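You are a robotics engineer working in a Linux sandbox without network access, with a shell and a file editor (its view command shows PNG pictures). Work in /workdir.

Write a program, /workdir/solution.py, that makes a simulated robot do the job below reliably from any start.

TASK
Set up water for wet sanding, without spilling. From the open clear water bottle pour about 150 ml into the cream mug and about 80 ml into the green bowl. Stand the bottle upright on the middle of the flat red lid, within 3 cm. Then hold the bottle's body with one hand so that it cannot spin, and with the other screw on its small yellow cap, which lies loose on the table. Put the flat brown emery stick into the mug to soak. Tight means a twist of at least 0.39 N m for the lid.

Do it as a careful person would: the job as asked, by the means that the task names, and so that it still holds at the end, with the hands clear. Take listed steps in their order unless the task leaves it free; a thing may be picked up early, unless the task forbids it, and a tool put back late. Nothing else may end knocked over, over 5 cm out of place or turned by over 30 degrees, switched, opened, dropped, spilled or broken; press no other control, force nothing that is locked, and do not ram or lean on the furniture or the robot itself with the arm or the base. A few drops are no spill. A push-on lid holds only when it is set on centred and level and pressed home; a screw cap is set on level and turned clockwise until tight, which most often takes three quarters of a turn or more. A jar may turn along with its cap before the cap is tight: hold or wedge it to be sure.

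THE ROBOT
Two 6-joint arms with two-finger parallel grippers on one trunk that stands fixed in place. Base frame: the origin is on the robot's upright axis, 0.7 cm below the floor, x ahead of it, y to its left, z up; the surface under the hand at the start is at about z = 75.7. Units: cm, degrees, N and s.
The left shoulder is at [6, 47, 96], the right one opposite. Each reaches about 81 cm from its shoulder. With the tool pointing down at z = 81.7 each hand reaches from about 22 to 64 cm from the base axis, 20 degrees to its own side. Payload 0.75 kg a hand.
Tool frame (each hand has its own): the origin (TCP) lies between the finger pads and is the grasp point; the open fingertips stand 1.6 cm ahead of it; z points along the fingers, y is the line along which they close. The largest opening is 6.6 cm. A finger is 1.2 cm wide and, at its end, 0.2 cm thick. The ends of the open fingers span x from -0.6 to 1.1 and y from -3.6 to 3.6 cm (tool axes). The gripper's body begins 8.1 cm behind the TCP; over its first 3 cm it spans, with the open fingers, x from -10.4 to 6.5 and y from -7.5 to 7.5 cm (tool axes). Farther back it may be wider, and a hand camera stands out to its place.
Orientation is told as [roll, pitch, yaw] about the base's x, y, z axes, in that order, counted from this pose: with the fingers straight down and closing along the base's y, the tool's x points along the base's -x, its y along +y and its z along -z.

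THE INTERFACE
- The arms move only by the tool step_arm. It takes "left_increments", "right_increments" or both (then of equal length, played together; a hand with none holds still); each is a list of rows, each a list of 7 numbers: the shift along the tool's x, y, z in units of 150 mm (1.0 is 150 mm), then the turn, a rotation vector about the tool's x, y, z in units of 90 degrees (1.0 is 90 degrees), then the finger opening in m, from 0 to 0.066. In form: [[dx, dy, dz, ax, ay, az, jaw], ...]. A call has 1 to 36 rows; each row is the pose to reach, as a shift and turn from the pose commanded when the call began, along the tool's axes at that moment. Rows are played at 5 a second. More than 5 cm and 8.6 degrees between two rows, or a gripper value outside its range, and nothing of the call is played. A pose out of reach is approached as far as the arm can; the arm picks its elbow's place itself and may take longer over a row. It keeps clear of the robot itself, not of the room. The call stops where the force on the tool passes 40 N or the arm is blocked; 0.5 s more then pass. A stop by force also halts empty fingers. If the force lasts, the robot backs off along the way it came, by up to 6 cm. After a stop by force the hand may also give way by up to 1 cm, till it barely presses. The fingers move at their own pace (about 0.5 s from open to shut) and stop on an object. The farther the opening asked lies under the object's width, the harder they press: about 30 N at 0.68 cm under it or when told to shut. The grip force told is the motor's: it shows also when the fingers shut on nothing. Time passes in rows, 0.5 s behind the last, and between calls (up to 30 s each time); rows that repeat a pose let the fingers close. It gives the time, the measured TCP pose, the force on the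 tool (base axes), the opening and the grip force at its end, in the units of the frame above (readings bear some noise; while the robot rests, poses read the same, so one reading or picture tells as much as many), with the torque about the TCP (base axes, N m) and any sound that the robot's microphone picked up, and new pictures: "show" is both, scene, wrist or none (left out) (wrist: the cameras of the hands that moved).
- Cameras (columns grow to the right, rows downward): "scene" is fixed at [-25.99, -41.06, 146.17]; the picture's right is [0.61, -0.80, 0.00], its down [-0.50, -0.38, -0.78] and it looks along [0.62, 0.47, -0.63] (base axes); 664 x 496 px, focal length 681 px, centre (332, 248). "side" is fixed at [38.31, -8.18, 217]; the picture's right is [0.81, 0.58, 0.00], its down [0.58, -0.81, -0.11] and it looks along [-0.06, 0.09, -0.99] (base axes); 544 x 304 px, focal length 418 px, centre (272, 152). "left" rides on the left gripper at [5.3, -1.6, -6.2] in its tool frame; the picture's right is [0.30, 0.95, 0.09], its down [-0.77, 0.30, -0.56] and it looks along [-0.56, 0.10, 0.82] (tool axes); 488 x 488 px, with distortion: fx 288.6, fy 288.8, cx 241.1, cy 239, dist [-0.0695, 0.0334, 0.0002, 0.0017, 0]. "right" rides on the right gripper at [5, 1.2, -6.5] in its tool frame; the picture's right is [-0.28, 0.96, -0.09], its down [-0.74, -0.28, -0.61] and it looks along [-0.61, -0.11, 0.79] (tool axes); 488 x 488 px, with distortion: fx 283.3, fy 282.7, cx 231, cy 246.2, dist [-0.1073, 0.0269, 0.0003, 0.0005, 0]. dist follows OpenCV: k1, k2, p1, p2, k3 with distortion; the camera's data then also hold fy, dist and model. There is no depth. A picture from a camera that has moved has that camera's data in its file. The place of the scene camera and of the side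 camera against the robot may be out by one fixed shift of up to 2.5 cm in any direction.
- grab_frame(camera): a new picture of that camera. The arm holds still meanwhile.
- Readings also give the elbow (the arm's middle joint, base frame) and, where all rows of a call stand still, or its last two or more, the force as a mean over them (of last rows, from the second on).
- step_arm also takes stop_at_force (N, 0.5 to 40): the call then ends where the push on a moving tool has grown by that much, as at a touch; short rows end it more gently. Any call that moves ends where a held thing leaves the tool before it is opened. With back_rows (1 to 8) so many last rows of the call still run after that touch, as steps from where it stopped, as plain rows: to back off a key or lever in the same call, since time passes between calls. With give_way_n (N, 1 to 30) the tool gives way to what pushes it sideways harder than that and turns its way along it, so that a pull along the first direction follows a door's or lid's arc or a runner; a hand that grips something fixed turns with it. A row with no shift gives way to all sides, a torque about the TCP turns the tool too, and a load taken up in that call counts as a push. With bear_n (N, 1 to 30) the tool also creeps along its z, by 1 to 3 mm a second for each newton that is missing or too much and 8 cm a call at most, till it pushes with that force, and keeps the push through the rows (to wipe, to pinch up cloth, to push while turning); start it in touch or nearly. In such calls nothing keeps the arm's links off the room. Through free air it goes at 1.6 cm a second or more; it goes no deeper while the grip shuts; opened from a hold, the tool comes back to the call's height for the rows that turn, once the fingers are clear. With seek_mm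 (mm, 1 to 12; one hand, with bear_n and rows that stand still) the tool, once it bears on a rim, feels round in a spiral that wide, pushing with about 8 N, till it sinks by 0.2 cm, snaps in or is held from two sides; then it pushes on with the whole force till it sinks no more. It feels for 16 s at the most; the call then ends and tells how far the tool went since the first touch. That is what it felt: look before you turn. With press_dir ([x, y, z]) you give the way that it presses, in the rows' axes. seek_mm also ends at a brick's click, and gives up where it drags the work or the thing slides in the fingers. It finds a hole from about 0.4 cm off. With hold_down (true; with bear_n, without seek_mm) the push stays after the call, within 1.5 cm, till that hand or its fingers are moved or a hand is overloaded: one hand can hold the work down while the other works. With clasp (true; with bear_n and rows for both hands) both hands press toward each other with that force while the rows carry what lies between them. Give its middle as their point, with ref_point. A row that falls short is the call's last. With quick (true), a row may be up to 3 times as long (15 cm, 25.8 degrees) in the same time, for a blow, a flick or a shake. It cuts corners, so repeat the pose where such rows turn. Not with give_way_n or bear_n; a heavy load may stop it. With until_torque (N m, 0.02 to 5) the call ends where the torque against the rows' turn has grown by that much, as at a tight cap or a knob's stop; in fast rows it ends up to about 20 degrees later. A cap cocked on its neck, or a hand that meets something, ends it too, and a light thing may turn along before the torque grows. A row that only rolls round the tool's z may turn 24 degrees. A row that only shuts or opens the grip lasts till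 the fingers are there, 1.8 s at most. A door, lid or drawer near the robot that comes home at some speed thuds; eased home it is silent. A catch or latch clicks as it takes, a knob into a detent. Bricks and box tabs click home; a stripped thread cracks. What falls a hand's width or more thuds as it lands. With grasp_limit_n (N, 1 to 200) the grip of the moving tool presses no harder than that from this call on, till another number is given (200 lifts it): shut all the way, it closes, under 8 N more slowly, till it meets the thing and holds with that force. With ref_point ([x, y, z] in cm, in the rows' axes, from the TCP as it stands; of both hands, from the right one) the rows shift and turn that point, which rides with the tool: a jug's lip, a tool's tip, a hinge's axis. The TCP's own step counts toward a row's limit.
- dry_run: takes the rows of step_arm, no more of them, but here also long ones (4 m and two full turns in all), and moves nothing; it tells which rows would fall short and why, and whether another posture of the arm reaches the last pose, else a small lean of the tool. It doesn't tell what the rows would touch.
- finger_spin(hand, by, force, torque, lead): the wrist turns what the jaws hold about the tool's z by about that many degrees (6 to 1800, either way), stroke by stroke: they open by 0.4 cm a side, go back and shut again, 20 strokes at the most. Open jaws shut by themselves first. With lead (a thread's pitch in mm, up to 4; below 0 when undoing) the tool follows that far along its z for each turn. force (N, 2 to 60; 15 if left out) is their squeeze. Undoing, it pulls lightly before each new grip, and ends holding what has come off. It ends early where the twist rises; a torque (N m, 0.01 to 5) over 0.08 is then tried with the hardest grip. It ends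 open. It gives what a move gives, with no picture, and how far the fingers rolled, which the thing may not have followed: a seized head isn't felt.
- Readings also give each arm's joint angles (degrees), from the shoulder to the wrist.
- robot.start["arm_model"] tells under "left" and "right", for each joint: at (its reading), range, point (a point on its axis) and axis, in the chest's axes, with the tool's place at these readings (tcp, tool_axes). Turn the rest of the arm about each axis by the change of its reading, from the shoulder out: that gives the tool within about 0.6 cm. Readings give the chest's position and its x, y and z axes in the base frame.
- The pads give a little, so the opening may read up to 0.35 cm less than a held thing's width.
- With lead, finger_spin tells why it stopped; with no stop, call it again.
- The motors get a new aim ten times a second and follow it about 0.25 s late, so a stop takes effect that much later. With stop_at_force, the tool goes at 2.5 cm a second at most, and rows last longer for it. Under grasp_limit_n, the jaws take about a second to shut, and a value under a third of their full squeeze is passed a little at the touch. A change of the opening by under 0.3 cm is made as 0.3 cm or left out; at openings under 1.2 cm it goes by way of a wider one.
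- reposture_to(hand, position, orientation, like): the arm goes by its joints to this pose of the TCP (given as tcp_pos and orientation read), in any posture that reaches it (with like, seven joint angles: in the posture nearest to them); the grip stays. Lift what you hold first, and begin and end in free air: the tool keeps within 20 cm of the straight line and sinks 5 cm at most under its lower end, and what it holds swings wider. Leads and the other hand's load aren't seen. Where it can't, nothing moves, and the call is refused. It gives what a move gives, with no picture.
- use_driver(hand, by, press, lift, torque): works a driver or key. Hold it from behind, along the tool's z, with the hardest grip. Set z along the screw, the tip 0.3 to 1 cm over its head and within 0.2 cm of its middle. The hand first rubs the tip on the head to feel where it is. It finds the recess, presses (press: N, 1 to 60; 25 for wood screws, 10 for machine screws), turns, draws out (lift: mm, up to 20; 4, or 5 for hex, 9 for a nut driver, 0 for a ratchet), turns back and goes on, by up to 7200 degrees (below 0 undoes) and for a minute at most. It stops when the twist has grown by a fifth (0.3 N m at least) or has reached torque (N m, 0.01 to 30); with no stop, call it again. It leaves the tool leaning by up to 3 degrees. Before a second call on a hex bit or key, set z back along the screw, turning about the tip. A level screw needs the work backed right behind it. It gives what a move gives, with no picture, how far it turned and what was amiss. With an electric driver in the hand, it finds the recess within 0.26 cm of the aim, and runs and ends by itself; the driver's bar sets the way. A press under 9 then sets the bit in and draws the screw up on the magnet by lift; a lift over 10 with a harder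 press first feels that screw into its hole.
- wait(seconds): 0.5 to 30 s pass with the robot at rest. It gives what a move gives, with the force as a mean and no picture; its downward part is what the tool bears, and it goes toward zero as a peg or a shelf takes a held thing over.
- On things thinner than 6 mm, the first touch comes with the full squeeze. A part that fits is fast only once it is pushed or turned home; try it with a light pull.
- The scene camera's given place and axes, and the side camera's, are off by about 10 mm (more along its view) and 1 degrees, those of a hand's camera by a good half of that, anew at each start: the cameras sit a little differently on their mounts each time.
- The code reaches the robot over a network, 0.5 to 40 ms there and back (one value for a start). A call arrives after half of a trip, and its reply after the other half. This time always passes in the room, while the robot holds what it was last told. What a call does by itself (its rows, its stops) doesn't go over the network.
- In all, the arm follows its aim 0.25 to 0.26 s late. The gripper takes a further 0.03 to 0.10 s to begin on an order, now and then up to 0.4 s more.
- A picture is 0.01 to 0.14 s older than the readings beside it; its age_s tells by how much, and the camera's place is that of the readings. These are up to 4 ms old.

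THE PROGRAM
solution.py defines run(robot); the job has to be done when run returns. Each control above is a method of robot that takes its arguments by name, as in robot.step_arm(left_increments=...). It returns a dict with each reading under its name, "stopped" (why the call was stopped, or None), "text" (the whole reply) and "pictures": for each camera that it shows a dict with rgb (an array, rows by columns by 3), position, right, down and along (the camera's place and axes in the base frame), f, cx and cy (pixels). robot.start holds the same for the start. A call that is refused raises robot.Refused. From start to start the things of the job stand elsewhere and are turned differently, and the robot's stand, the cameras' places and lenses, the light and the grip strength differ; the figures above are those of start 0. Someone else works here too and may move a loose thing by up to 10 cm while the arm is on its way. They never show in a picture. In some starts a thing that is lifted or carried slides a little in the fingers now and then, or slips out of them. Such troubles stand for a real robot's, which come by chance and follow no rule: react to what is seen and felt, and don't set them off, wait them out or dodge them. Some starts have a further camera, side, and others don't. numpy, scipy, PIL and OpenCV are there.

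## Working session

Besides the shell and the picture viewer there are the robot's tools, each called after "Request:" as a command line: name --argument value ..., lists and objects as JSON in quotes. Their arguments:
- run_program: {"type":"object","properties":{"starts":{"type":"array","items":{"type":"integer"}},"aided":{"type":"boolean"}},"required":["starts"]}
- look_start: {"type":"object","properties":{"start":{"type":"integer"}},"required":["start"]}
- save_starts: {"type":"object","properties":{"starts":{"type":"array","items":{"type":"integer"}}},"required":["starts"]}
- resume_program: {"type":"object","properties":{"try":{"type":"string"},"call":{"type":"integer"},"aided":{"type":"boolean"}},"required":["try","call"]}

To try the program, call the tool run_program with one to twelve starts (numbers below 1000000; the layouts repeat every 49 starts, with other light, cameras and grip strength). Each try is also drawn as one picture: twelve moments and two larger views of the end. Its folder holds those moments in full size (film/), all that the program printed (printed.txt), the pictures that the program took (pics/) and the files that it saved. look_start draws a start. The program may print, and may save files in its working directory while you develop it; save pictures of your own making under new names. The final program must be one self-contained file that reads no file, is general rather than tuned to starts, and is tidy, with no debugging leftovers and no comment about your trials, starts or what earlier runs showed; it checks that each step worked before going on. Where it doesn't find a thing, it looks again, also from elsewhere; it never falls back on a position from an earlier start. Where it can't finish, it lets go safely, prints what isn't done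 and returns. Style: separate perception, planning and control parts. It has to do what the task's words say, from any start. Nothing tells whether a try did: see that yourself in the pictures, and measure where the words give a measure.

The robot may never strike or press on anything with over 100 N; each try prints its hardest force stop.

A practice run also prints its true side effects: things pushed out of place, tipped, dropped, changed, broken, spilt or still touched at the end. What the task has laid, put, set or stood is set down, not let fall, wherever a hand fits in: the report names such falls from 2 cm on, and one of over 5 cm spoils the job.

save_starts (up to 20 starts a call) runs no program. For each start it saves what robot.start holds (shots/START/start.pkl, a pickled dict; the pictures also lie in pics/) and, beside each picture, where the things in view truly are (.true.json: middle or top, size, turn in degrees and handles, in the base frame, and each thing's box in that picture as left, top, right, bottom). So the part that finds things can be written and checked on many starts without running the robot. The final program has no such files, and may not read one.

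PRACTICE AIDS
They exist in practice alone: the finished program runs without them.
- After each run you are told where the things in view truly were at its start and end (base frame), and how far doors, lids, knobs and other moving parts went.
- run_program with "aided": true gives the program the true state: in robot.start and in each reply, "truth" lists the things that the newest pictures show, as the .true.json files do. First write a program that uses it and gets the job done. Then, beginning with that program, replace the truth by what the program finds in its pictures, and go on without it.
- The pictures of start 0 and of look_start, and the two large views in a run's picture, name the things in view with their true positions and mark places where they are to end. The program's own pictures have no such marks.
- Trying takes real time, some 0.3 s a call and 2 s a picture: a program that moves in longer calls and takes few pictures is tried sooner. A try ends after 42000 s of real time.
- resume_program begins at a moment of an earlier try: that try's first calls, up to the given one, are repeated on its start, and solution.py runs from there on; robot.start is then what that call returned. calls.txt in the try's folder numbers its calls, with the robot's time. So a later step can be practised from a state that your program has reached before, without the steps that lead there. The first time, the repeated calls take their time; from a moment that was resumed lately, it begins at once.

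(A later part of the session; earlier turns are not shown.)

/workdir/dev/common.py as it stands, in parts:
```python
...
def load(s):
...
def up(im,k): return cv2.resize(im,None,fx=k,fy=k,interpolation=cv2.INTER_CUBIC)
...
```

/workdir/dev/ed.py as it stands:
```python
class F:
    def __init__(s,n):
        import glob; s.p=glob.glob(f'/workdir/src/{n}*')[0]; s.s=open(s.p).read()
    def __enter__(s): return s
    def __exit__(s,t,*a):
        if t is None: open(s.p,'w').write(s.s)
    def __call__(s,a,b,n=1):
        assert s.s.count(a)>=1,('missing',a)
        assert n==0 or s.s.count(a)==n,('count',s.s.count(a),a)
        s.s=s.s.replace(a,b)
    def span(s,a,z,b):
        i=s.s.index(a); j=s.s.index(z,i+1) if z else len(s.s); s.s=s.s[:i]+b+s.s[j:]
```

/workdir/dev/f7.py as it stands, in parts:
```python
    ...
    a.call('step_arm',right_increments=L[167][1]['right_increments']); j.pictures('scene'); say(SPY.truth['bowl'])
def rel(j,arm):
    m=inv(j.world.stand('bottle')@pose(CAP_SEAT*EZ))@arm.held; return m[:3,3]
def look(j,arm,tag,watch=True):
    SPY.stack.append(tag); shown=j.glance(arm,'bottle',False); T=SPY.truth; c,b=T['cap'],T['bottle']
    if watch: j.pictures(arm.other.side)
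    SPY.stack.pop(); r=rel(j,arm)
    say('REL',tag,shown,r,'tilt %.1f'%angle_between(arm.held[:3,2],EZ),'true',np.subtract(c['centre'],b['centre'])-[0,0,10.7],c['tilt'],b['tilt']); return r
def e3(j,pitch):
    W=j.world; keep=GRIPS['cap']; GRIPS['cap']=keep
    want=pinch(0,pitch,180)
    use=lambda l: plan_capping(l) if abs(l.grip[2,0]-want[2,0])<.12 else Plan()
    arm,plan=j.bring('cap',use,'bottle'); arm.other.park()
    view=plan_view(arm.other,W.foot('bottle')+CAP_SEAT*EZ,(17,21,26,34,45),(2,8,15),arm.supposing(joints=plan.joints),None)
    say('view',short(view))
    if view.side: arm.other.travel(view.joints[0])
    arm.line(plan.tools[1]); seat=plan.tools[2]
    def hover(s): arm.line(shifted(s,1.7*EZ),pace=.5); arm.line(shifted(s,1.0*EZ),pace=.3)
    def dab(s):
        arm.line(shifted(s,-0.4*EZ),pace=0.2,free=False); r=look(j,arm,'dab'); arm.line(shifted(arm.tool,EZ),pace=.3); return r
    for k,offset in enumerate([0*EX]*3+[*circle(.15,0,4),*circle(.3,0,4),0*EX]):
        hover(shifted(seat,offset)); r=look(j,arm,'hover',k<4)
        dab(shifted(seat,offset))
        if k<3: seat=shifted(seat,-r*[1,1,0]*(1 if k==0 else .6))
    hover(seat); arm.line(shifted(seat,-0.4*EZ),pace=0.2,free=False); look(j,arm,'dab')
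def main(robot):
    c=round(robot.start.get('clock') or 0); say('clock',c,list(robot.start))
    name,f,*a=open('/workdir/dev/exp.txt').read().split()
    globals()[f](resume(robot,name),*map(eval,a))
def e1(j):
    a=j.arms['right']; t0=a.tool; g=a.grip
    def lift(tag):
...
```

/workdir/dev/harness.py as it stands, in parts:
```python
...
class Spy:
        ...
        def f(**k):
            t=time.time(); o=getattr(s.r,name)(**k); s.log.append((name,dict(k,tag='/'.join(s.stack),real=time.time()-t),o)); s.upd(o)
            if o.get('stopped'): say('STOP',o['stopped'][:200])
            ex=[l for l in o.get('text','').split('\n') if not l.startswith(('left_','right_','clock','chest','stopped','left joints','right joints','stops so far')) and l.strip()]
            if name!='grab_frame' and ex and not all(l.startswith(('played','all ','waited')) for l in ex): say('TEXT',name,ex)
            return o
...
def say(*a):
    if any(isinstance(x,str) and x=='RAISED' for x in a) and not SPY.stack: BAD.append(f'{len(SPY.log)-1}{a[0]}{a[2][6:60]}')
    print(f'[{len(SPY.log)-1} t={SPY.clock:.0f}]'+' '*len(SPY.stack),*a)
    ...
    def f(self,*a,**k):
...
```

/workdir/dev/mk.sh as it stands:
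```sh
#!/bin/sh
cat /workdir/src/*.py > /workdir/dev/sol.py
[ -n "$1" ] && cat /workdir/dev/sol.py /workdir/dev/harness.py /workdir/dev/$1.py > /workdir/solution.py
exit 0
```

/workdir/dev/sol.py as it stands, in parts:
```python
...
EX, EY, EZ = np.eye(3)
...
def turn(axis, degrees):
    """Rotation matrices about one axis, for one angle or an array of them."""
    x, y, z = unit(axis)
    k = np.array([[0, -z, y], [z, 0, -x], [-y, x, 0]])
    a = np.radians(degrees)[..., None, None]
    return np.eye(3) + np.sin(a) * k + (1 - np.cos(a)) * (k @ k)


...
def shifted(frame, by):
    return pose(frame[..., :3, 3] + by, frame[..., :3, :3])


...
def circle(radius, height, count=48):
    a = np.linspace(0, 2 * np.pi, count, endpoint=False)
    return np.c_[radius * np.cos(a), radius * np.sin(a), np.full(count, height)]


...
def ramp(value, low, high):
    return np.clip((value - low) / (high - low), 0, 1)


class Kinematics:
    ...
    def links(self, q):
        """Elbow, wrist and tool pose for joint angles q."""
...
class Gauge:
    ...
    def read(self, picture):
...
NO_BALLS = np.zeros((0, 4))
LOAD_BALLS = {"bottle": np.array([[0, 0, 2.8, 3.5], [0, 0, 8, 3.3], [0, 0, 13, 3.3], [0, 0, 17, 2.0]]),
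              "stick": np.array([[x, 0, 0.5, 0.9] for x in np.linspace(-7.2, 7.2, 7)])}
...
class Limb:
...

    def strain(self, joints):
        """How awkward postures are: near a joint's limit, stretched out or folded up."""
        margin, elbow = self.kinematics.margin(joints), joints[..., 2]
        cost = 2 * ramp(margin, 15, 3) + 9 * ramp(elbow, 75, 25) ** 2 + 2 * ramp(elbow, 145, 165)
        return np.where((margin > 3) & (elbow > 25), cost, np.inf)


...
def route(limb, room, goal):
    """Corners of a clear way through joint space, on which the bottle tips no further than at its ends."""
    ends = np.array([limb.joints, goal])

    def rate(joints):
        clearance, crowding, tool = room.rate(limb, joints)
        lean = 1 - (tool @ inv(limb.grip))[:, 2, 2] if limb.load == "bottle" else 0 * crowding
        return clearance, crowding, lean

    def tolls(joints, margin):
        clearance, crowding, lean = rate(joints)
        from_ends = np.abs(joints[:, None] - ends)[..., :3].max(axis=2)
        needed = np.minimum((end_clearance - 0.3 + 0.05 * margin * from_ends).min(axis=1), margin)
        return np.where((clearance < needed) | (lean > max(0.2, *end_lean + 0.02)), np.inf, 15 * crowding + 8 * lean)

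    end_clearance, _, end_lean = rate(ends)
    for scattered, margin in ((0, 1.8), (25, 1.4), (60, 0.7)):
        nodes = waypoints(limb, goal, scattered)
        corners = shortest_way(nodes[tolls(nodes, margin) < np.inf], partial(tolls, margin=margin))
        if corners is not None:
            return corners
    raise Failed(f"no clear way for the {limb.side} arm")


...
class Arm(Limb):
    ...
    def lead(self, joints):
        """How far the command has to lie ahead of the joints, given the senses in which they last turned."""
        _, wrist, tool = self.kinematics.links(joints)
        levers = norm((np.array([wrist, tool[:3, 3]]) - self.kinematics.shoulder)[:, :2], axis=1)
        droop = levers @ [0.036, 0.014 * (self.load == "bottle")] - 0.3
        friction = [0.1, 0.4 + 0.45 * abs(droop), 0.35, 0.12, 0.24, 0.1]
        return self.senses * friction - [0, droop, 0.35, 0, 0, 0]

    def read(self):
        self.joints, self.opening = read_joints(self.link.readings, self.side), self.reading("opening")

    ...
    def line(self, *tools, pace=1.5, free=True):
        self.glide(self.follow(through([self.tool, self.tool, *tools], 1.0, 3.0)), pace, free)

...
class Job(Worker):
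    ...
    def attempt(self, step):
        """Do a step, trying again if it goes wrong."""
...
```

```bash
cd /workdir/dev; export OMP_NUM_THREADS=1; python3 - <<'EOF'
from ed import F
with F('50') as f:
    f('[[0, 0, 2.8, 3.5], [0, 0, 8, 3.3]','[[0, 0, 2.5, 3.7], [0, 0, 8, 3.3]')
    f('((0, 1.8), (25, 1.4), (60, 0.7))','((0, 4.0), (20, 3.0), (30, 1.8), (60, 0.7))')
    f('''        """How awkward postures are: near a joint's limit, stretched out or folded up."""
        margin, elbow = self.kinematics.margin(joints), joints[..., 2]
        cost = 2 * ramp(margin, 15, 3) + 9 * ramp(elbow, 75, 25) ** 2 + 2 * ramp(elbow, 145, 165)
''','''        """How awkward postures are: near a joint's limit, stretched out, folded up or heavy on the shoulder."""
        margin, elbow = self.kinematics.margin(joints), joints[..., 2]
        cost = 2 * ramp(margin, 15, 3) + 9 * ramp(elbow, 75, 25) ** 2 + 2 * ramp(elbow, 145, 165)
        if self.load == "bottle":
            cost = cost + 15 * ramp(self.droop(joints), 2.1, 2.7) ** 2
''')
    f('''    def strain(self''','''    def droop(self, joints):
        """Degrees by which the shoulder sags under the arm and its load."""
        _, wrist, tool = self.kinematics.links(joints)
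        levers = [norm((point - self.kinematics.shoulder)[..., :2], axis=-1) for point in (wrist, tool[..., :3, 3])]
        return 0.036 * levers[0] + 0.014 * levers[1] * (self.load == "bottle") - 0.3

    def strain(self''')
with F('70') as f:
    f.span('        _, wrist, tool = self.kinematics.links(joints)','        friction =','        droop = self.droop(joints)\n')
EOF
python3 - <<'EOF'
s=open('f7.py').read()
i=s.index('def rel('); k=s.index('def main(')
s=s[i:k].replace("[0*EX]*3+[*circle(.15,0,4),*circle(.3,0,4),0*EX]","[0*EX]*3+list((circle(1,0,5)@turn(EZ,pitch*3))*np.array([.12,.36,.18,.3,.24])[:,None])").replace("    hover(seat); arm.line(shifted(seat,-0.4*EZ),pace=0.2,free=False); look(j,arm,'dab')\n","    arm.line(plan.tools[1],plan.tools[0])\n").replace("'hover',k<4","'hover',k==2")
s+='''def main(robot):
    j=Job(robot); j.attempt(j.survey); j.attempt(j.stand_bottle)
    for pitch in (90,110,128):
        try: e3(j,pitch)
        except Failed as e: say('FAILED',pitch,e)
'''
open('f8.py','w').write('\n'+s)
EOF
sh mk.sh f8; sed -n 1,200p mock.py | cut -c1-260
```

```text
# a kinematic stand-in for the robot with flat-coloured pictures, to test the program's logic offline
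import sys,warnings,os,io,contextlib,time; warnings.simplefilter('ignore')
os.environ['OPENBLAS_NUM_THREADS']='1'
import numpy as np,cv2
from common import load,mugc
from sol import INSIDES,volume_below,Kinematics,pose,turn,EZ,EX,EY,inv,norm,carry,circle,rounded_box,small_pose,read_joints,read_tool,Picture,Rotation,TOOL_DOWN,SHAPES,angle_between,heading,FINGER_EDGES
cv2.setNumThreads(1)
class Refused(Exception): pass
W={'bottle':5.7,'cap':3.0,'stick':1.7}
class Mock:
    Refused=Refused
    def __init__(s,n,trouble=0):
        st,tr,_=load(n); s.st=st; s.rng=np.random.default_rng(n+1000*trouble); s.trouble=trouble; s.clock=0; s.K={h:Kinematics(h,st) for h in('left','right')}
        s.q={h:read_joints(st,h) for h in s.K}; s.qc=dict(s.q); s.cmd={h:s.K[h].forward(s.q[h]) for h in s.K}; s.jaw={h:6.6 for h in s.K}; s.held={}
        s.z=tr['bottle']['foot_top_z'][0]; tr.setdefault('cap',dict(centre=[40,-50],yaw=0))
        s.T={k:pose([*(mugc(t) if k=='mug' else t['centre'][:2]),s.z],turn(EZ,t['yaw']+180*(k=='stick'))) for k,t in tr.items()}
        s.P={c:Picture(c,d,st) for c,d in st['pictures'].items()}; s.M={c:(inv(read_tool(st,c)) if c in s.K else np.eye(4))@p.frame for c,p in s.P.items()}
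        s.ml={'bottle':s.rng.uniform(270,410),'mug':0,'bowl':0,'spill':0}; s.twist=0; s.on=False; s.events=[]; s.npic=0
        s.start=dict(st,**s.reply(list(s.P)))
    def tool(s,h): return s.K[h].forward(s.q[h])
    def reply(s,cams=(),stopped=None,text=''):
        o=dict(clock=s.clock,stopped=stopped,text=text or stopped or '',pictures={c:s.render(c) for c in cams})
        for h in s.K:
            T=s.tool(h); o.update({h+'_tcp_pos':T[:3,3],h+'_orientation':Rotation.from_matrix(T[:3,:3]@TOOL_DOWN).as_euler('xyz',degrees=True),h+'_wrist_force':[0,0,0],h+'_torque':[0,0,0],h+'_opening':s.jaw[h],h+'_finger_force':15*(h in s.held),h+'_joint angle
        o['truth']=[dict(name={'cap':'lid'}.get(k,k),size=[3 if k=='cap' else 9],centre=T[:3,3]+(k=='mug')*1.9*T[:3,0],foot_top_z=[round(T[2,3],1)]*2,yaw=round(heading(T[:3,0])),tilt=round(angle_between(T[:3,2],EZ))) for k,T in s.T.items()]
        return o
    def render(s,c):
        s.npic+=1; p=s.P[c]; p.frame=(s.tool(c) if c in s.K else np.eye(4))@s.M[c]; im=np.full(np.multiply(p.rgb.shape,[3,3,1]),205,np.uint8); L=[]; eye=p.frame[:3,3]
        def add(T,pts,col,bias=0): L.append((norm(carry(T,[0,0,2])-eye)+bias,carry(T,pts),col))
        T=s.T; body=lambda n:SHAPES[n].points+SHAPES[n].lift*EZ
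        add(T['lid'],body('lid'),(190,50,50),30); add(T['bowl'],body('bowl'),(70,160,90),10); add(T['cap'],body('cap'),(215,190,40),-4*(T['cap'][2,3]>s.z+5))
        add(T['mug'],body('mug'),(150,140,115)); add(T['mug'],circle(3.9,9.4),(215,205,180),-.001); add(T['mug'],circle(3.55,9.4),(100,92,75),-.002)
        for v,col,bias in(('mug',(85,85,90),-.003),('bowl',(95,125,100),9.99)):
            if s.ml[v]>8:
                I=INSIDES[v]; H=np.linspace(I[0,0],I[-1,0],30); h=np.interp(s.ml[v],[volume_below(v,x) for x in H],H); e=carry(inv(T[v]),eye); D=circle(np.interp(h,*I.T),h); D=D+(e-D)*(I[-1,0]-h)/(e[2]-h)
                a,Q=cv2.intersectConvexConvex(np.float32(D[:,:2]),np.float32(circle(I[-1,1],0)[:,:2]))
                if a>.01 and e[2]>12: add(T[v],np.c_[Q[:,0],np.full(len(Q),I[-1,0])],col,bias)
        add(T['mug'],[[x,y,z] for x in(4.2,7.6) for y in(-.5,.5) for z in(3.5,8.4)],(190,180,150),.5)
        for (a,b),col in(((-8,1.5),(70,50,40)),((1.5,8),(160,120,80))): add(T['stick'],[[x,y,z] for x in(a,b) for y in(-.88,.88) for z in(0,.9)],col)
        B=T['bottle']; e=carry(inv(B),eye); a0=heading(e)
        for lo,hi,col in((6.05,6.6,(90,170,110)),(6.6,11.45,(200,200,200)),(11.45,12.1,(90,170,110))):
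            half=np.degrees(np.arccos(min(2.9/norm(e[:2]),1))); A=np.linspace(-half,half,13)+a0
            for u,v in zip(A,A[1:]): add(B@pose(9*EZ),[turn(EZ,w)@[2.9,0,z-9] for w in(u,v) for z in(lo,hi)],col)
        add(B@pose(19*EZ),body('bottle')-19*EZ,(205,185,70))
        if c in s.K:
            for sg in(1,-1): add(s.tool(c),(np.vstack([FINGER_EDGES.reshape(-1,3),[[-2.4,.6,-4.5],[-2.4,2.5,-4]]])+EY*s.jaw[c]/2)*[1,sg,1],(30,30,30),-50 if s.held.get(c,[0])[0]!='cap' else 9)
        for _,P,col in sorted(L,key=lambda l:-l[0]):
            loc=carry(inv(p.frame),P)
            if (loc[:,2]>norm(loc[:,:2],axis=1)/1.9).mean()>.5: cv2.fillConvexPoly(im,cv2.convexHull(((p.project(P)*3+1)*16).astype(np.int32)),col,cv2.LINE_8,4)
        F=p.frame; return dict(s.st['pictures'][c],rgb=cv2.GaussianBlur(cv2.resize(im,None,fx=1/3,fy=1/3,interpolation=cv2.INTER_AREA),(0,0),.5),position=F[:3,3],right=F[:3,0],down=F[:3,1],along=F[:3,2])
    def grab_frame(s,camera): s.clock+=.2; return s.reply([camera])
    def wait(s,seconds):
        for _ in range(int(seconds*5)): s.tick()
        return s.reply()
    def tick(s):
        s.clock+=.2; B=s.T['bottle']; t=angle_between(B[:3,2],EZ); over=s.ml['bottle']-np.interp(t,[60,70,76,80,86,92,96,100],[447,422,384,327,201,77,20,4])
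        if s.on: s.T['cap']=B@pose(20.7*EZ); s.events+=['capfall']*bool(t>20 and 'capfall' not in s.events)
        if over>0:
            lip=carry(B,[0,0,21.3]); v=next((v for v,r in(('mug',3),('bowl',5)) if norm((lip-s.T[v][:3,3])[:2])<r),'spill'); s.ml[v]+=over*.08; s.ml['bottle']-=over*.08
    def drop(s,h):
        n,_=s.held.pop(h); T=s.T[n]; mid=T[:3,3]; B=s.T['bottle']; z=s.z
        if n=='stick' and norm((carry(T,[-8,0,0])-s.T['mug'][:3,3])[:2])<3.3 and T[2,0]>.7: s.events.append('soak'); return
        if n=='bottle' and norm((mid-s.T['lid'][:3,3])[:2])<4: z+=2.3
        if n=='cap' and norm((mid-B[:3,3])[:2])<.35: z=B[2,3]+20.7; mid=np.r_[B[:2,3],mid[2]]; s.on=True
        if mid[2]-z>1.5: s.events.append(f'fall {n} {mid[2]-z:.0f}')
        s.T[n]=pose([*mid[:2],z],turn(EZ,heading(T[:3,0])))
    def between(s,h):
        T=s.tool(h)
        for n,tip,lo,hi in(('cap',1.1,[-1,-1,-.1],[1,1,1.7]),('stick',1.1,[-8,-1,-.2],[8,1,1.4]),('bottle',0,[-1.5,-1.5,2],[1.5,1.5,15])):
            p=carry(inv(s.T[n])@T,[0,0,tip])
            if (p>lo).all() and (p<hi).all(): return n
    def step_arm(s,show=None,**k):
        for h in s.K:
            R=np.array(k.get(h+'_increments',[])); C=s.cmd[h]; prev=C
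            if len(R)>36: raise Refused('rows')
            for r in R:
                T=C@small_pose(r[:6]*np.repeat([15,90],3)); D=inv(prev)@T; prev=T
                if norm(D[:3,3])>5 or np.degrees(Rotation.from_matrix(D[:3,:3]).magnitude())>(8.6 if r[:5].any() else 24) or not 0<=r[6]<=.066: raise Refused('long row')
            for r in R:
                s.cmd[h]=C@small_pose(r[:6]*np.repeat([15,90],3)); Q=[s.K[h].inverse(s.cmd[h],b) for b in(1,-1)]; q=min(Q,key=lambda q:np.abs(q-s.qc[h]).sum())
                if s.K[h].margin(q)<-2 or np.abs(q-s.qc[h]).max()>100:
                    if 'reach' not in s.events: s.events.append('reach')
                    if np.isnan(q).any(): continue
                s.qc[h]=q; f=np.array([.1,.9,.4,.1,.25,.1]); t=q+[0,.9+.7*(s.held.get(h,[0])[0]=='bottle'),.35,0,0,0]; s.q[h]=np.clip(s.q[h],t-f,t+f); j=r[6]*100
                if h in s.held:
                    n,g=s.held[h]
                    if j>W[n]: s.drop(h)
                    else:
                        s.T[n]=s.tool(h)@g; T=s.T[n]
                        if n!='stick' and T[2,2]>.99:
                            d=norm((T-s.T['bottle'])[:2,3]); z=s.z+2.3*(norm((T-s.T['lid'])[:2,3])<4)+(n=='cap')*(20.7 if d<.22 else 21.25 if d<2.5 else 0)
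                            if T[2,3]<z:
                                t=s.tool(h); t[2,3]+=z-T[2,3]; s.q[h]=s.K[h].inverse(t,np.sign(q[4])); T[2,3]=z
                        if s.trouble and s.z+3<T[2,3]<s.z+6 and T[2,2]>.9 and s.rng.random()<.1 and not any(e.startswith('slip '+n) for e in s.events):
                            s.events.append('slip '+n)
                            if n=='bottle': s.held[h]=(n,g@pose(-2*EZ))
                            else: s.drop(h); s.jaw[h]=0; s.cmd[h]=s.tool(h); return s.reply(stopped='the held thing left the tool; the commanded pose is now the measured one')
                if h not in s.held:
                    n=s.between(h); s.jaw[h]=j
                    if n=='cap' and j<W[n] and s.on:
                        s.jaw[h]=W[n]
                        if n=='cap' and 'until_torque' in k:
                            s.twist+=R[0,5]*90
                            if s.twist>260:
                                if 'tight' not in s.events: s.events.append('tight' if 5.7 in s.jaw.values() else 'unheld')
                                s.cmd[h]=s.tool(h); return s.reply(stopped='the torque grew by the amount asked; the commanded pose is now the measured one')
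                    elif n and j<W[n]: s.held[h]=(n,inv(s.tool(h))@s.T[n]); s.jaw[h]=W[n]
                s.tick()
                if s.trouble and s.clock>40 and s.rng.random()<.004:
                    n=s.rng.choice(list(s.T)); T=s.T[n]@pose([*s.rng.uniform(-7,7,2),0],turn(EZ,s.rng.uniform(-30,30)))
                    if T[2,3]<s.z+.1 and T[0,3]>25 and all(norm((T-U)[:2,3])>12 for m,U in s.T.items() if m!=n) and all(norm((s.T[n]-U)[:2,3])>5 for m,U in s.T.items() if m!=n) and all(norm((s.tool(a)-s.T[n])[:3,3])>22 for a in s.K): s.T[n]=T; s.events.append(
        s.tick(); s.tick(); return s.reply([h for h in s.K if h+'_increments' in k] if show=='wrist' else [])
    def finger_spin(s,hand,by,**k):
        s.clock+=8; s.jaw[hand]=3.8; text=f'rolled {by} degrees'
        if s.between(hand)=='cap':
            s.twist+=abs(by)
            if s.twist>300: s.events.append('tight' if s.held else 'unheld'); text='the twist reached 0.55 N m'
        return s.reply(text=text)
def once(n,trouble=0):
    import runpy
    os.makedirs(f'/tmp/m/{n}',exist_ok=True); os.chdir(f'/tmp/m/{n}'); R=Mock(n,trouble); t=time.time(); G=runpy.run_path(SRC); G['run'].__globals__['dump']=lambda:0
    with open('printed.txt','w') as f, contextlib.redirect_stdout(f): G['run'](R)
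    txt=open('printed.txt').read().strip(' .\n').split('\n'); bad=[(l[:28]+l[l.rfind("("):] if l[0]=="N" else l[:130]) for l in txt if l.startswith(('Not done','<run_path>')) or 'Error' in l[:25]]
    if os.environ.get('Q') and not bad and R.events[-1:]==['soak'] and set(R.events)<={'soak','tight'} and R.ml['spill']<1 and abs(R.ml['mug']-150)<12 and abs(R.ml['bowl']-80)<8 and 'RAISED' not in ''.join(txt): return f"{n}:{R.clock:.0f}/{R.ml['mug']:.0f}/{R.
    return f"{n} sim {R.clock:.0f} cpu {time.time()-t:.0f} pics {R.npic} ml {R.ml['mug']:.0f}/{R.ml['bowl']:.0f}/{R.ml['spill']:.0f} lid {norm((R.T['bottle']-R.T['lid'])[:2,3]):.1f} {','.join(R.events)} {bad or ''}"
SRC='/workdir/solution.py'
if __name__=='__main__':
    import shutil; from multiprocessing import Pool; from functools import partial
    SRC=f'/tmp/sol_{os.getpid()}.py'; shutil.copy('/workdir/solution.py',SRC)
    with Pool(2,maxtasksperchild=1) as P:
        for r in P.imap(partial(once,trouble=int(sys.argv[2]) if len(sys.argv)>2 else 0),eval(sys.argv[1])): print(r if len(r)<19 else '\n'+r+'\n',end=' ',flush=True)
```

```bash
cd /workdir; wc -l src/*; cat src/00_head.py src/05_facts.py src/10_geometry.py
```

```text
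   13 src/00_head.py
   24 src/05_facts.py
  169 src/10_geometry.py
  352 src/20_pictures.py
   56 src/25_water.py
  265 src/30_world.py
  215 src/50_room.py
  212 src/60_moves.py
  145 src/70_arm.py
  222 src/80_job.py
  234 src/90_steps.py
 1907 total
import copy
import itertools
from collections import namedtuple
from contextlib import suppress
from functools import partial

import cv2
import numpy as np
from numpy.linalg import inv, norm
from scipy import ndimage
from scipy.sparse.csgraph import dijkstra
from scipy.spatial.transform import Rotation

# ---------------------------------------------------------------- the job and its things (cm, degrees, ml, N)

PORTIONS = {"mug": 150.0, "bowl": 80.0}
CAP_TORQUE = 0.55

NOMINAL_TABLE = 75.5
BENCH_EDGE, BENCH_TOP = 19.8, 83.6
BOTTLE_HEIGHT, LIP_RADIUS, LID_HEIGHT = 21.3, 1.1, 2.3
CAP_SEAT = 20.7

# Heights inside a vessel, from its floor to its mouth, and its radius there.
INSIDES = {"mug": np.array([[0.6, 3.2], [1.0, 3.45], [9.4, 3.55]]),
           "bowl": np.array([[0.35, 3.4], [0.5, 3.6], [1.5, 3.9], [2.5, 4.2], [3.9, 5.05]])}
# Weights of red, green and blue that tell a vessel's dry wall from water.
WALL_COLOURS = {"mug": [0.5, 0.5, -1.0], "bowl": [-0.25, 0.5, -0.25]}
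# For how many pictures' time the level read goes on rising once the bottle tips back.
AFTERFLOWS = {"mug": 0.3, "bowl": 1.2}

# Half length, half width and corner radius of the room that a thing takes up, and its height.
BLOCKS = {"bottle": (0, 0, 3.3, 14.5), "mug": (0, 0, 4.0, 9.6), "bowl": (0, 0, 6.2, 4.5),
          "lid": (5.6, 1.9, 3.0, 2.6), "cap": (0, 0, 1.5, 1.4), "stick": (7.9, 0.8, 0.1, 1.0)}
# Radius and height of the bottle's shoulder and of its neck.
BOTTLE_TOP = [(2.7, 17.5), (1.9, 22.0)]

# ---------------------------------------------------------------- geometry

EX, EY, EZ = np.eye(3)
TOOL_DOWN = np.diag([-1.0, 1.0, -1.0])
MIRROR = {"left": -1, "right": 1}
OTHER = {"left": "right", "right": "left"}


class Failed(Exception):
    """A step of the job could not be done."""


def unit(v):
    v = np.asarray(v, float)
    return v / np.maximum(norm(v, axis=-1, keepdims=True), 1e-12)


def turn(axis, degrees):
    """Rotation matrices about one axis, for one angle or an array of them."""
    x, y, z = unit(axis)
    k = np.array([[0, -z, y], [z, 0, -x], [-y, x, 0]])
    a = np.radians(degrees)[..., None, None]
    return np.eye(3) + np.sin(a) * k + (1 - np.cos(a)) * (k @ k)


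def turn_by(vector):
    return Rotation.from_rotvec(vector, degrees=True).as_matrix()


def turn_of(matrix):
    return Rotation.from_matrix(matrix).as_rotvec(degrees=True)


def angle_between(a, b):
    return np.degrees(np.arctan2(norm(np.cross(a, b)), np.dot(a, b)))


def turn_onto(a, b):
    """The shortest rotation that takes direction a to direction b."""
    return turn(np.cross(a, b), angle_between(a, b))


def heading(v):
    return np.degrees(np.arctan2(v[1], v[0]))


def pose(position=(0, 0, 0), axes=np.eye(3)):
    position, axes = np.asarray(position, float), np.asarray(axes, float)
    out = np.zeros(np.broadcast_shapes(position.shape[:-1], axes.shape[:-2]) + (4, 4))
    out[..., :3, :3], out[..., :3, 3], out[..., 3, 3] = axes, position, 1
    return out


def small_pose(x):
    """The pose given by a shift and a rotation vector."""
    return pose(x[..., :3], turn_by(x[..., 3:6]))


def small_vector(frame):
    return np.concatenate([frame[..., :3, 3], turn_of(frame[..., :3, :3])], axis=-1)


def shifted(frame, by):
    return pose(frame[..., :3, 3] + by, frame[..., :3, :3])


def carry(frame, points):
    """Points given in a frame (or in each of many), told in the frame's parent."""
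    points = np.asarray(points, float)
    if points.ndim == 1:
        return frame[..., :3, :3] @ points + frame[..., :3, 3]
    return points @ np.swapaxes(frame[..., :3, :3], -1, -2) + frame[..., None, :3, 3]


def tool_axes(azimuth, pitch, roll=0.0):
    """Fingers toward an azimuth, pitched down; with no roll the hand camera is underneath."""
    return turn(EZ, azimuth) @ turn(EY, 90.0 + pitch) @ turn(EZ, roll)


def spun(axis, degrees):
    return pose(axes=turn(axis, degrees))


def combinations(*choices):
    """One flat array for each list of choices, which together run through all their combinations."""
    return [grid.ravel() for grid in np.meshgrid(*choices, indexing="ij")]


def straight(a, b, step=2.0, step_degrees=5.0):
    """Poses on the straight way from a (left out) to b."""
    shift, spin = b[:3, 3] - a[:3, 3], turn_of(b[:3, :3] @ a[:3, :3].T)
    count = int(max(1, np.ceil(norm(shift) / step), np.ceil(norm(spin) / step_degrees)))
    t = np.arange(1, count + 1) / count
    return pose(a[:3, 3] + t[:, None] * shift, turn(spin, t * norm(spin)) @ a[:3, :3])


def through(frames, step=2.0, step_degrees=5.0):
    return np.concatenate([straight(a, b, step, step_degrees) for a, b in zip(frames, frames[1:])])


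def circle(radius, height, count=48):
    a = np.linspace(0, 2 * np.pi, count, endpoint=False)
    return np.c_[radius * np.cos(a), radius * np.sin(a), np.full(count, height)]


def rounded_box(half_length, half_width, radius, height):
    ring = circle(radius, height) @ turn(EZ, 1.0)
    return ring + np.sign(ring) * [half_length - radius, half_width - radius, 0]


def footprint_gap(points, stand, half_length, half_width, radius):
    """Level distance from points to a rounded rectangle."""
    over = np.abs((points[..., :2] - stand[:2, 3]) @ stand[:2, :2]) - [half_length, half_width]
    return np.hypot(np.maximum(over[..., 0], 0), np.maximum(over[..., 1], 0)) - radius


def ramp(value, low, high):
    return np.clip((value - low) / (high - low), 0, 1)


class Kinematics:
    """One arm: waist, shoulder, elbow and a roll-pitch-roll wrist."""

    def __init__(self, side, start):
        model = start["arm_model"][side]
        points = np.array(model["point"])
        self.mirror = MIRROR[side]
        self.shoulder = points[1] + np.round(start["chest position"], 1)
        upper = points[3] - points[1]
        self.upper, self.fore = norm(upper), norm(points[5] - points[3])
        self.hand = norm(model["tcp"] - points[5])
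        outward = turn(EZ, self.mirror * model["at"][0]) @ EX
        self.crook = np.degrees(np.arctan2(upper @ outward, upper[2])) - model["at"][1]
        self.low, self.high = np.delete(model["range"], 2, axis=0).T

    def links(self, q):
        """Elbow, wrist and tool pose for joint angles q."""
        q, m = np.moveaxis(np.asarray(q, float), -1, 0), self.mirror
        waist = turn(EZ, m * q[0])
        elbow = self.shoulder + (waist @ turn(EY, q[1] + self.crook))[..., 2] * self.upper
        forearm = waist @ turn(EY, q[1] + q[2])
        wrist = elbow + forearm[..., 2] * self.fore
        axes = forearm @ turn(EZ, m * q[3]) @ turn(EY, q[4]) @ turn(EZ, m * q[5])
        return elbow, wrist, pose(wrist + axes[..., 2] * self.hand, axes)

    def forward(self, q):
        return self.links(q)[2]

    def inverse(self, tool, bend):
        """Joint angles with the wrist bent to the side `bend` (+1 or -1); NaN where out of reach."""
        axes = tool[..., :3, :3]
        x, y, z = np.moveaxis(tool[..., :3, 3] - axes[..., 2] * self.hand - self.shoulder, -1, 0)
        far = np.sqrt(x * x + y * y + z * z)
        waist, lean = np.degrees(np.arctan2(y, x)), np.degrees(np.arccos(z / far))
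        with np.errstate(invalid="ignore"):
            upper = lean - np.degrees(np.arccos((self.upper**2 + far**2 - self.fore**2) / (2 * self.upper * far)))
            fore = lean + np.degrees(np.arccos((self.fore**2 + far**2 - self.upper**2) / (2 * self.fore * far)))
        w = np.swapaxes(turn(EZ, waist) @ turn(EY, fore), -1, -2) @ axes
        first = np.degrees(np.arctan2(bend * w[..., 1, 2], bend * w[..., 0, 2]))
        pitch = bend * np.degrees(np.arccos(np.clip(w[..., 2, 2], -1, 1)))
        last = np.degrees(np.arctan2(bend * w[..., 2, 1], -bend * w[..., 2, 0]))
        m, shoulder = self.mirror, upper - self.crook
        return np.stack([m * waist, shoulder, fore - shoulder, m * first, pitch, m * last], axis=-1)

    def margin(self, q):
        """Degrees left to the nearest joint limit; very negative where out of reach."""
        return np.nan_to_num(np.minimum(q - self.low, self.high - q), nan=-99.0).min(axis=-1)
```

```bash
cd /workdir; cat src/90_steps.py
```

```text
# ---------------------------------------------------------------- control: the steps of the job

class Job(Worker):
    def __init__(self, robot):
        super().__init__(robot)
        self.poured, self.dry_tilt = dict.fromkeys(PORTIONS, 0.0), 66.0

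    def make_room(self):
        """Lay the cap or the stick aside if the bottle, once on the lid, might keep the hands from it."""
        arms = list(self.arms.values())
        for name, use in (("cap", plan_capping), ("stick", plan_soaking)):
            later = self.world.supposing("bottle", *bottle_stand(self.world)[:2, 3], LID_HEIGHT, margin=0.5)
            takers = [arm.supposing(world=later) for arm in arms]
            if not plan_taking(takers, name, use).side:
                aside = relay(takers, name, use, free_stands(self.world, name))
                if any(plan_grasp(arm, name, aside).side for arm in arms):
                    self.set_down(*self.take(name, aside))

    def pour(self, vessel):
        """One hand tips the bottle while the other hand's camera reads the level; a short portion is topped up."""
        world = self.world
        arm, plan = self.bring("bottle", pouring(self.arms.values(), vessel), vessel)
        watcher, planned = arm.other, world.foot(vessel)
        toward, spin = (choices[plan.index] for choices in POUR_CHOICES)
        view = plan_watching(watcher, vessel, toward, arm.supposing(joints=plan.joints))
        if not view.side:
            raise Failed(f"the free hand cannot look into the {vessel}")
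        watcher.travel(view.joints[0])
        arm.line(plan.tools[0])
        if not self.glance(watcher, vessel, fixed=False) or norm(world.foot(vessel) - planned) > 2:
            raise Failed(f"the {vessel} is not where it was")
        first = world.newest[watcher.side]
        first.hide(carry(arm.held, BOTTLE_OUTLINE), 2)
        gauge = Gauge(vessel, world.foot(vessel), first, self.poured[vessel])
        for enough in (0.92, 0.9, 0.88, 0.85):
            self.tip(arm, gauge, lambda tilts: tipped_bottle(world, vessel, toward, spin, tilts) @ arm.grip)
            arm.call("wait", seconds=2)
            self.poured[vessel] = np.median([self.measure(arm, gauge) for _ in range(3)])
            if self.poured[vessel] > enough * PORTIONS[vessel]:
                return
        raise Failed(f"the {vessel} got only about {self.poured[vessel]:.0f} ml")

    def measure(self, arm, gauge):
        """The vessel's content, by a new picture from the hand that does not hold the bottle."""
        picture = self.pictures(arm.other.side)[0]
        picture.hide(carry(arm.held, BOTTLE_OUTLINE), 2)
        if not gauge.shows_vessel(picture):
            raise Failed(f"the {gauge.vessel} is no longer seen under the bottle")
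        return gauge.read(picture)

    def tip(self, arm, gauge, tools_at):
        """Tip the bottle a little further with each picture, more slowly toward the end, and then back."""
        vessel = gauge.vessel
        first, last = LIP_WAYS[vessel][[0, -1], 0]
        tilt, readings = self.dry_tilt, [self.poured[vessel]]
        try:
            arm.line(*tools_at(np.linspace(first, tilt, 8)), pace=1.0)
            for _ in range(120):
                self.poured[vessel], flow = trend(readings)
                missing = PORTIONS[vessel] - self.poured[vessel]
                if missing < AFTERFLOWS[vessel] * flow or tilt > last + 3:
                    break
                if flow > 2:
                    self.dry_tilt = tilt - 4
                wanted = np.clip(missing / 6, 4, 9)
                ml_per_degree = np.interp(tilt, (72, 80), (7, 20))
                tilt += np.clip(2 * wanted - flow, 0, wanted) / ml_per_degree
                arm.play(arm.follow(tools_at(np.array([tilt]))), free=False)
                readings.append(self.measure(arm, gauge))
        finally:
            arm.play(arm.follow(tools_at(np.linspace(tilt - 5, first, 8))))

    def on_lid(self):
        offset = self.world.foot("bottle") - self.world.foot("lid")
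        return norm(offset[:2]) < 2.7 and not any(arm.load == "bottle" for arm in self.arms.values())

    def stand_bottle(self):
        if self.on_lid():
            return
        arm, plan = self.bring("bottle", plan_standing, "lid")
        self.set_down(arm, plan)
        self.locate(arm, "bottle")
        if not self.on_lid():
            raise Failed("the bottle stands off the lid's middle")

    def set_cap(self):
        """Dab the cap on the neck, at spots around its aim if need be, until it sinks over the rim."""
        world = self.world
        arm, plan = self.bring("cap", plan_capping, "bottle")
        arm.other.park()
        arm.line(plan.tools[1])
        heights = []
        for offset in [0 * EX, *circle(0.2, 0, 4), 0 * EX, *circle(0.36, 0, 7)]:
            seat = shifted(plan.tools[2], offset)
            arm.line(shifted(seat, 1.7 * EZ), pace=0.5)
            arm.line(shifted(seat, 1.0 * EZ), pace=0.3)
            arm.line(shifted(seat, -0.5 * EZ), pace=0.2, free=False)
            heights.append(arm.tool[2, 3] - seat[2, 3])
            if heights[-1] < max(0.25, np.median(heights) - 0.35):
                break
            arm.line(shifted(arm.tool, EZ), pace=0.3)
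        else:
            arm.line(plan.tools[0])
            raise Failed("the cap does not sink over the neck")
        self.let_go(arm, plan)
        world.put("cap", *world.foot("bottle")[:2])
        if not shows_cap(self.pictures(arm.side)[0], world.stand("bottle")):
            self.find("cap")
            raise Failed("the cap did not stay on the neck")
        del world.places["cap"]
        world.shapes["bottle"] = CAPPED_BOTTLE

    def screw_cap(self):
        """One hand holds the bottle where it stands while the other turns the cap."""
        hold = cheapest(plan_steadying(arm, arm.other) for arm in self.arms.values())
        if not hold.side or any(arm.load for arm in self.arms.values()):
            return self.screw_cap_aloft()
        holder = self.arms[hold.side]
        holder.other.park()
        if not self.reach(holder, "bottle", hold, OPEN):
            raise Failed("the bottle was not where it had been")
        try:
            holder.set_jaw(0, 5, grasp_limit_n=SQUEEZES["bottle"])
            self.turn_cap(holder)
        finally:
            self.let_go(holder, hold)
        self.locate(holder, "bottle")

    def screw_cap_aloft(self):
        """Where only one hand reaches the lid, it holds the bottle out to the other."""
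        holder, plan = self.take("bottle", plan_offering)
        holder.travel(plan.joints[2])
        grip, taken_from = holder.grip, self.world.places["bottle"]
        self.world.put("bottle", *holder.held[:3, 3] - self.world.table_height * EZ)
        try:
            self.turn_cap(holder.hold(None, None))
        finally:
            holder.hold("bottle", grip)
            self.world.places["bottle"] = taken_from

    def turn_cap(self, holder):
        spinner = holder.other
        plan = plan_screwing(spinner, holder)
        if abs(holder.opening - WIDTHS["bottle"]) > 0.9 or not plan.side:
            raise Failed("the bottle is not held well")
        self.sure_of = "bottle"
        if not self.reach(spinner, "bottle", plan, OPENINGS["cap"]):
            raise Failed("the cap was not seen on the bottle")
        try:
            self.tighten(spinner)
        finally:
            self.let_go(spinner, plan)
            spinner.park()

    def stroke(self, arm, seat, degrees, squeeze, torque):
        """Turn the cap once and take the open fingers back. Tells how far it went and whether the torque was met."""
        arm.settle(seat, 0.25)
        arm.set_jaw(0, 4, grasp_limit_n=squeeze)
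        if abs(arm.opening - WIDTHS["cap"]) > 0.4:
            raise Failed("the fingers missed the cap")
        before = arm.joints[5]
        met = arm.roll(degrees, abs(degrees) / 8, until_torque=torque)
        turned = (arm.joints[5] - before) * MIRROR[arm.side]
        arm.set_jaw(4.0, 2)
        arm.roll(-turned, 15)
        return turned, met

    def tighten(self, arm):
        """Run the cap down with a light grip, then twist it home with a firm one. If it binds early, back off first."""
        seat, total = arm.tool, 0.0
        for _ in range(20):
            turned, met = self.stroke(arm, shifted(seat, -min(total, 270) / 900 * EZ), STROKE, 15, 0.15)
            total += turned
            if met and total > 130:
                break
            if met:
                for _ in range(int(total / STROKE) + 2):
                    self.stroke(arm, seat, -STROKE, 20, 0.6)
                total = 0.0
        else:
            raise Failed("the cap does not run down its thread")
        if not any(self.stroke(arm, shifted(seat, -0.3 * EZ), 18, 45, torque)[1]
                   for torque in (CAP_TORQUE, CAP_TORQUE, 0.48, 0.43)):
            raise Failed("the cap does not get tight")

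    def soak_stick(self):
        arm, plan = self.bring("stick", plan_soaking, "mug")
        arm.other.park()
        arm.line(plan.tools[0])
        arm.line(*plan.tools[1:3], pace=0.8, free=False)
        if not arm.grips_something():
            raise Failed("the stick left the fingers")
        mug, yaw = self.world.foot("mug"), heading(arm.held[:3, 0])
        arm.set_jaw(OPENINGS["stick"], 5)
        arm.hold(None, None).line(plan.tools[3], pace=0.8)
        self.world.put("stick", *mug[:2], 15.0, yaw)
        self.world.handles["stick"] = yaw
        if not shows_stick(self.look_around(arm, mug + 12 * EZ, "stick"), mug):
            self.world.put("stick", *mug[:2])
            self.find("stick")
            raise Failed("the stick does not stand in the mug")

    def attempt(self, step):
        """Do a step, trying again if it goes wrong."""
        for tries_left in range(4, -1, -1):
            try:
                return step()
            except Failed:
                with suppress(Failed):
                    self.recover()
                if not tries_left:
                    raise


def run(robot):
    job = Job(robot)
    steps = [("find the things", job.survey),
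             ("make room", job.make_room),
             ("pour into the mug", partial(job.pour, "mug")),
             ("pour into the bowl", partial(job.pour, "bowl")),
             ("stand the bottle on the lid", job.stand_bottle),
             ("set the cap on", job.set_cap),
             ("screw the cap tight", job.screw_cap),
             ("leave the bottle on the lid's middle", job.stand_bottle),
             ("put the stick into the mug", job.soak_stick)]
    try:
        while steps:
            job.attempt(steps[0][1])
            del steps[0]
        print("Done: about {mug:.0f} ml in the mug and {bowl:.0f} ml in the bowl.".format(**job.poured))
    except Failed as failure:
        print(f"Not done: {', '.join(name for name, _ in steps)} ({failure}).")
    job.retire()
```

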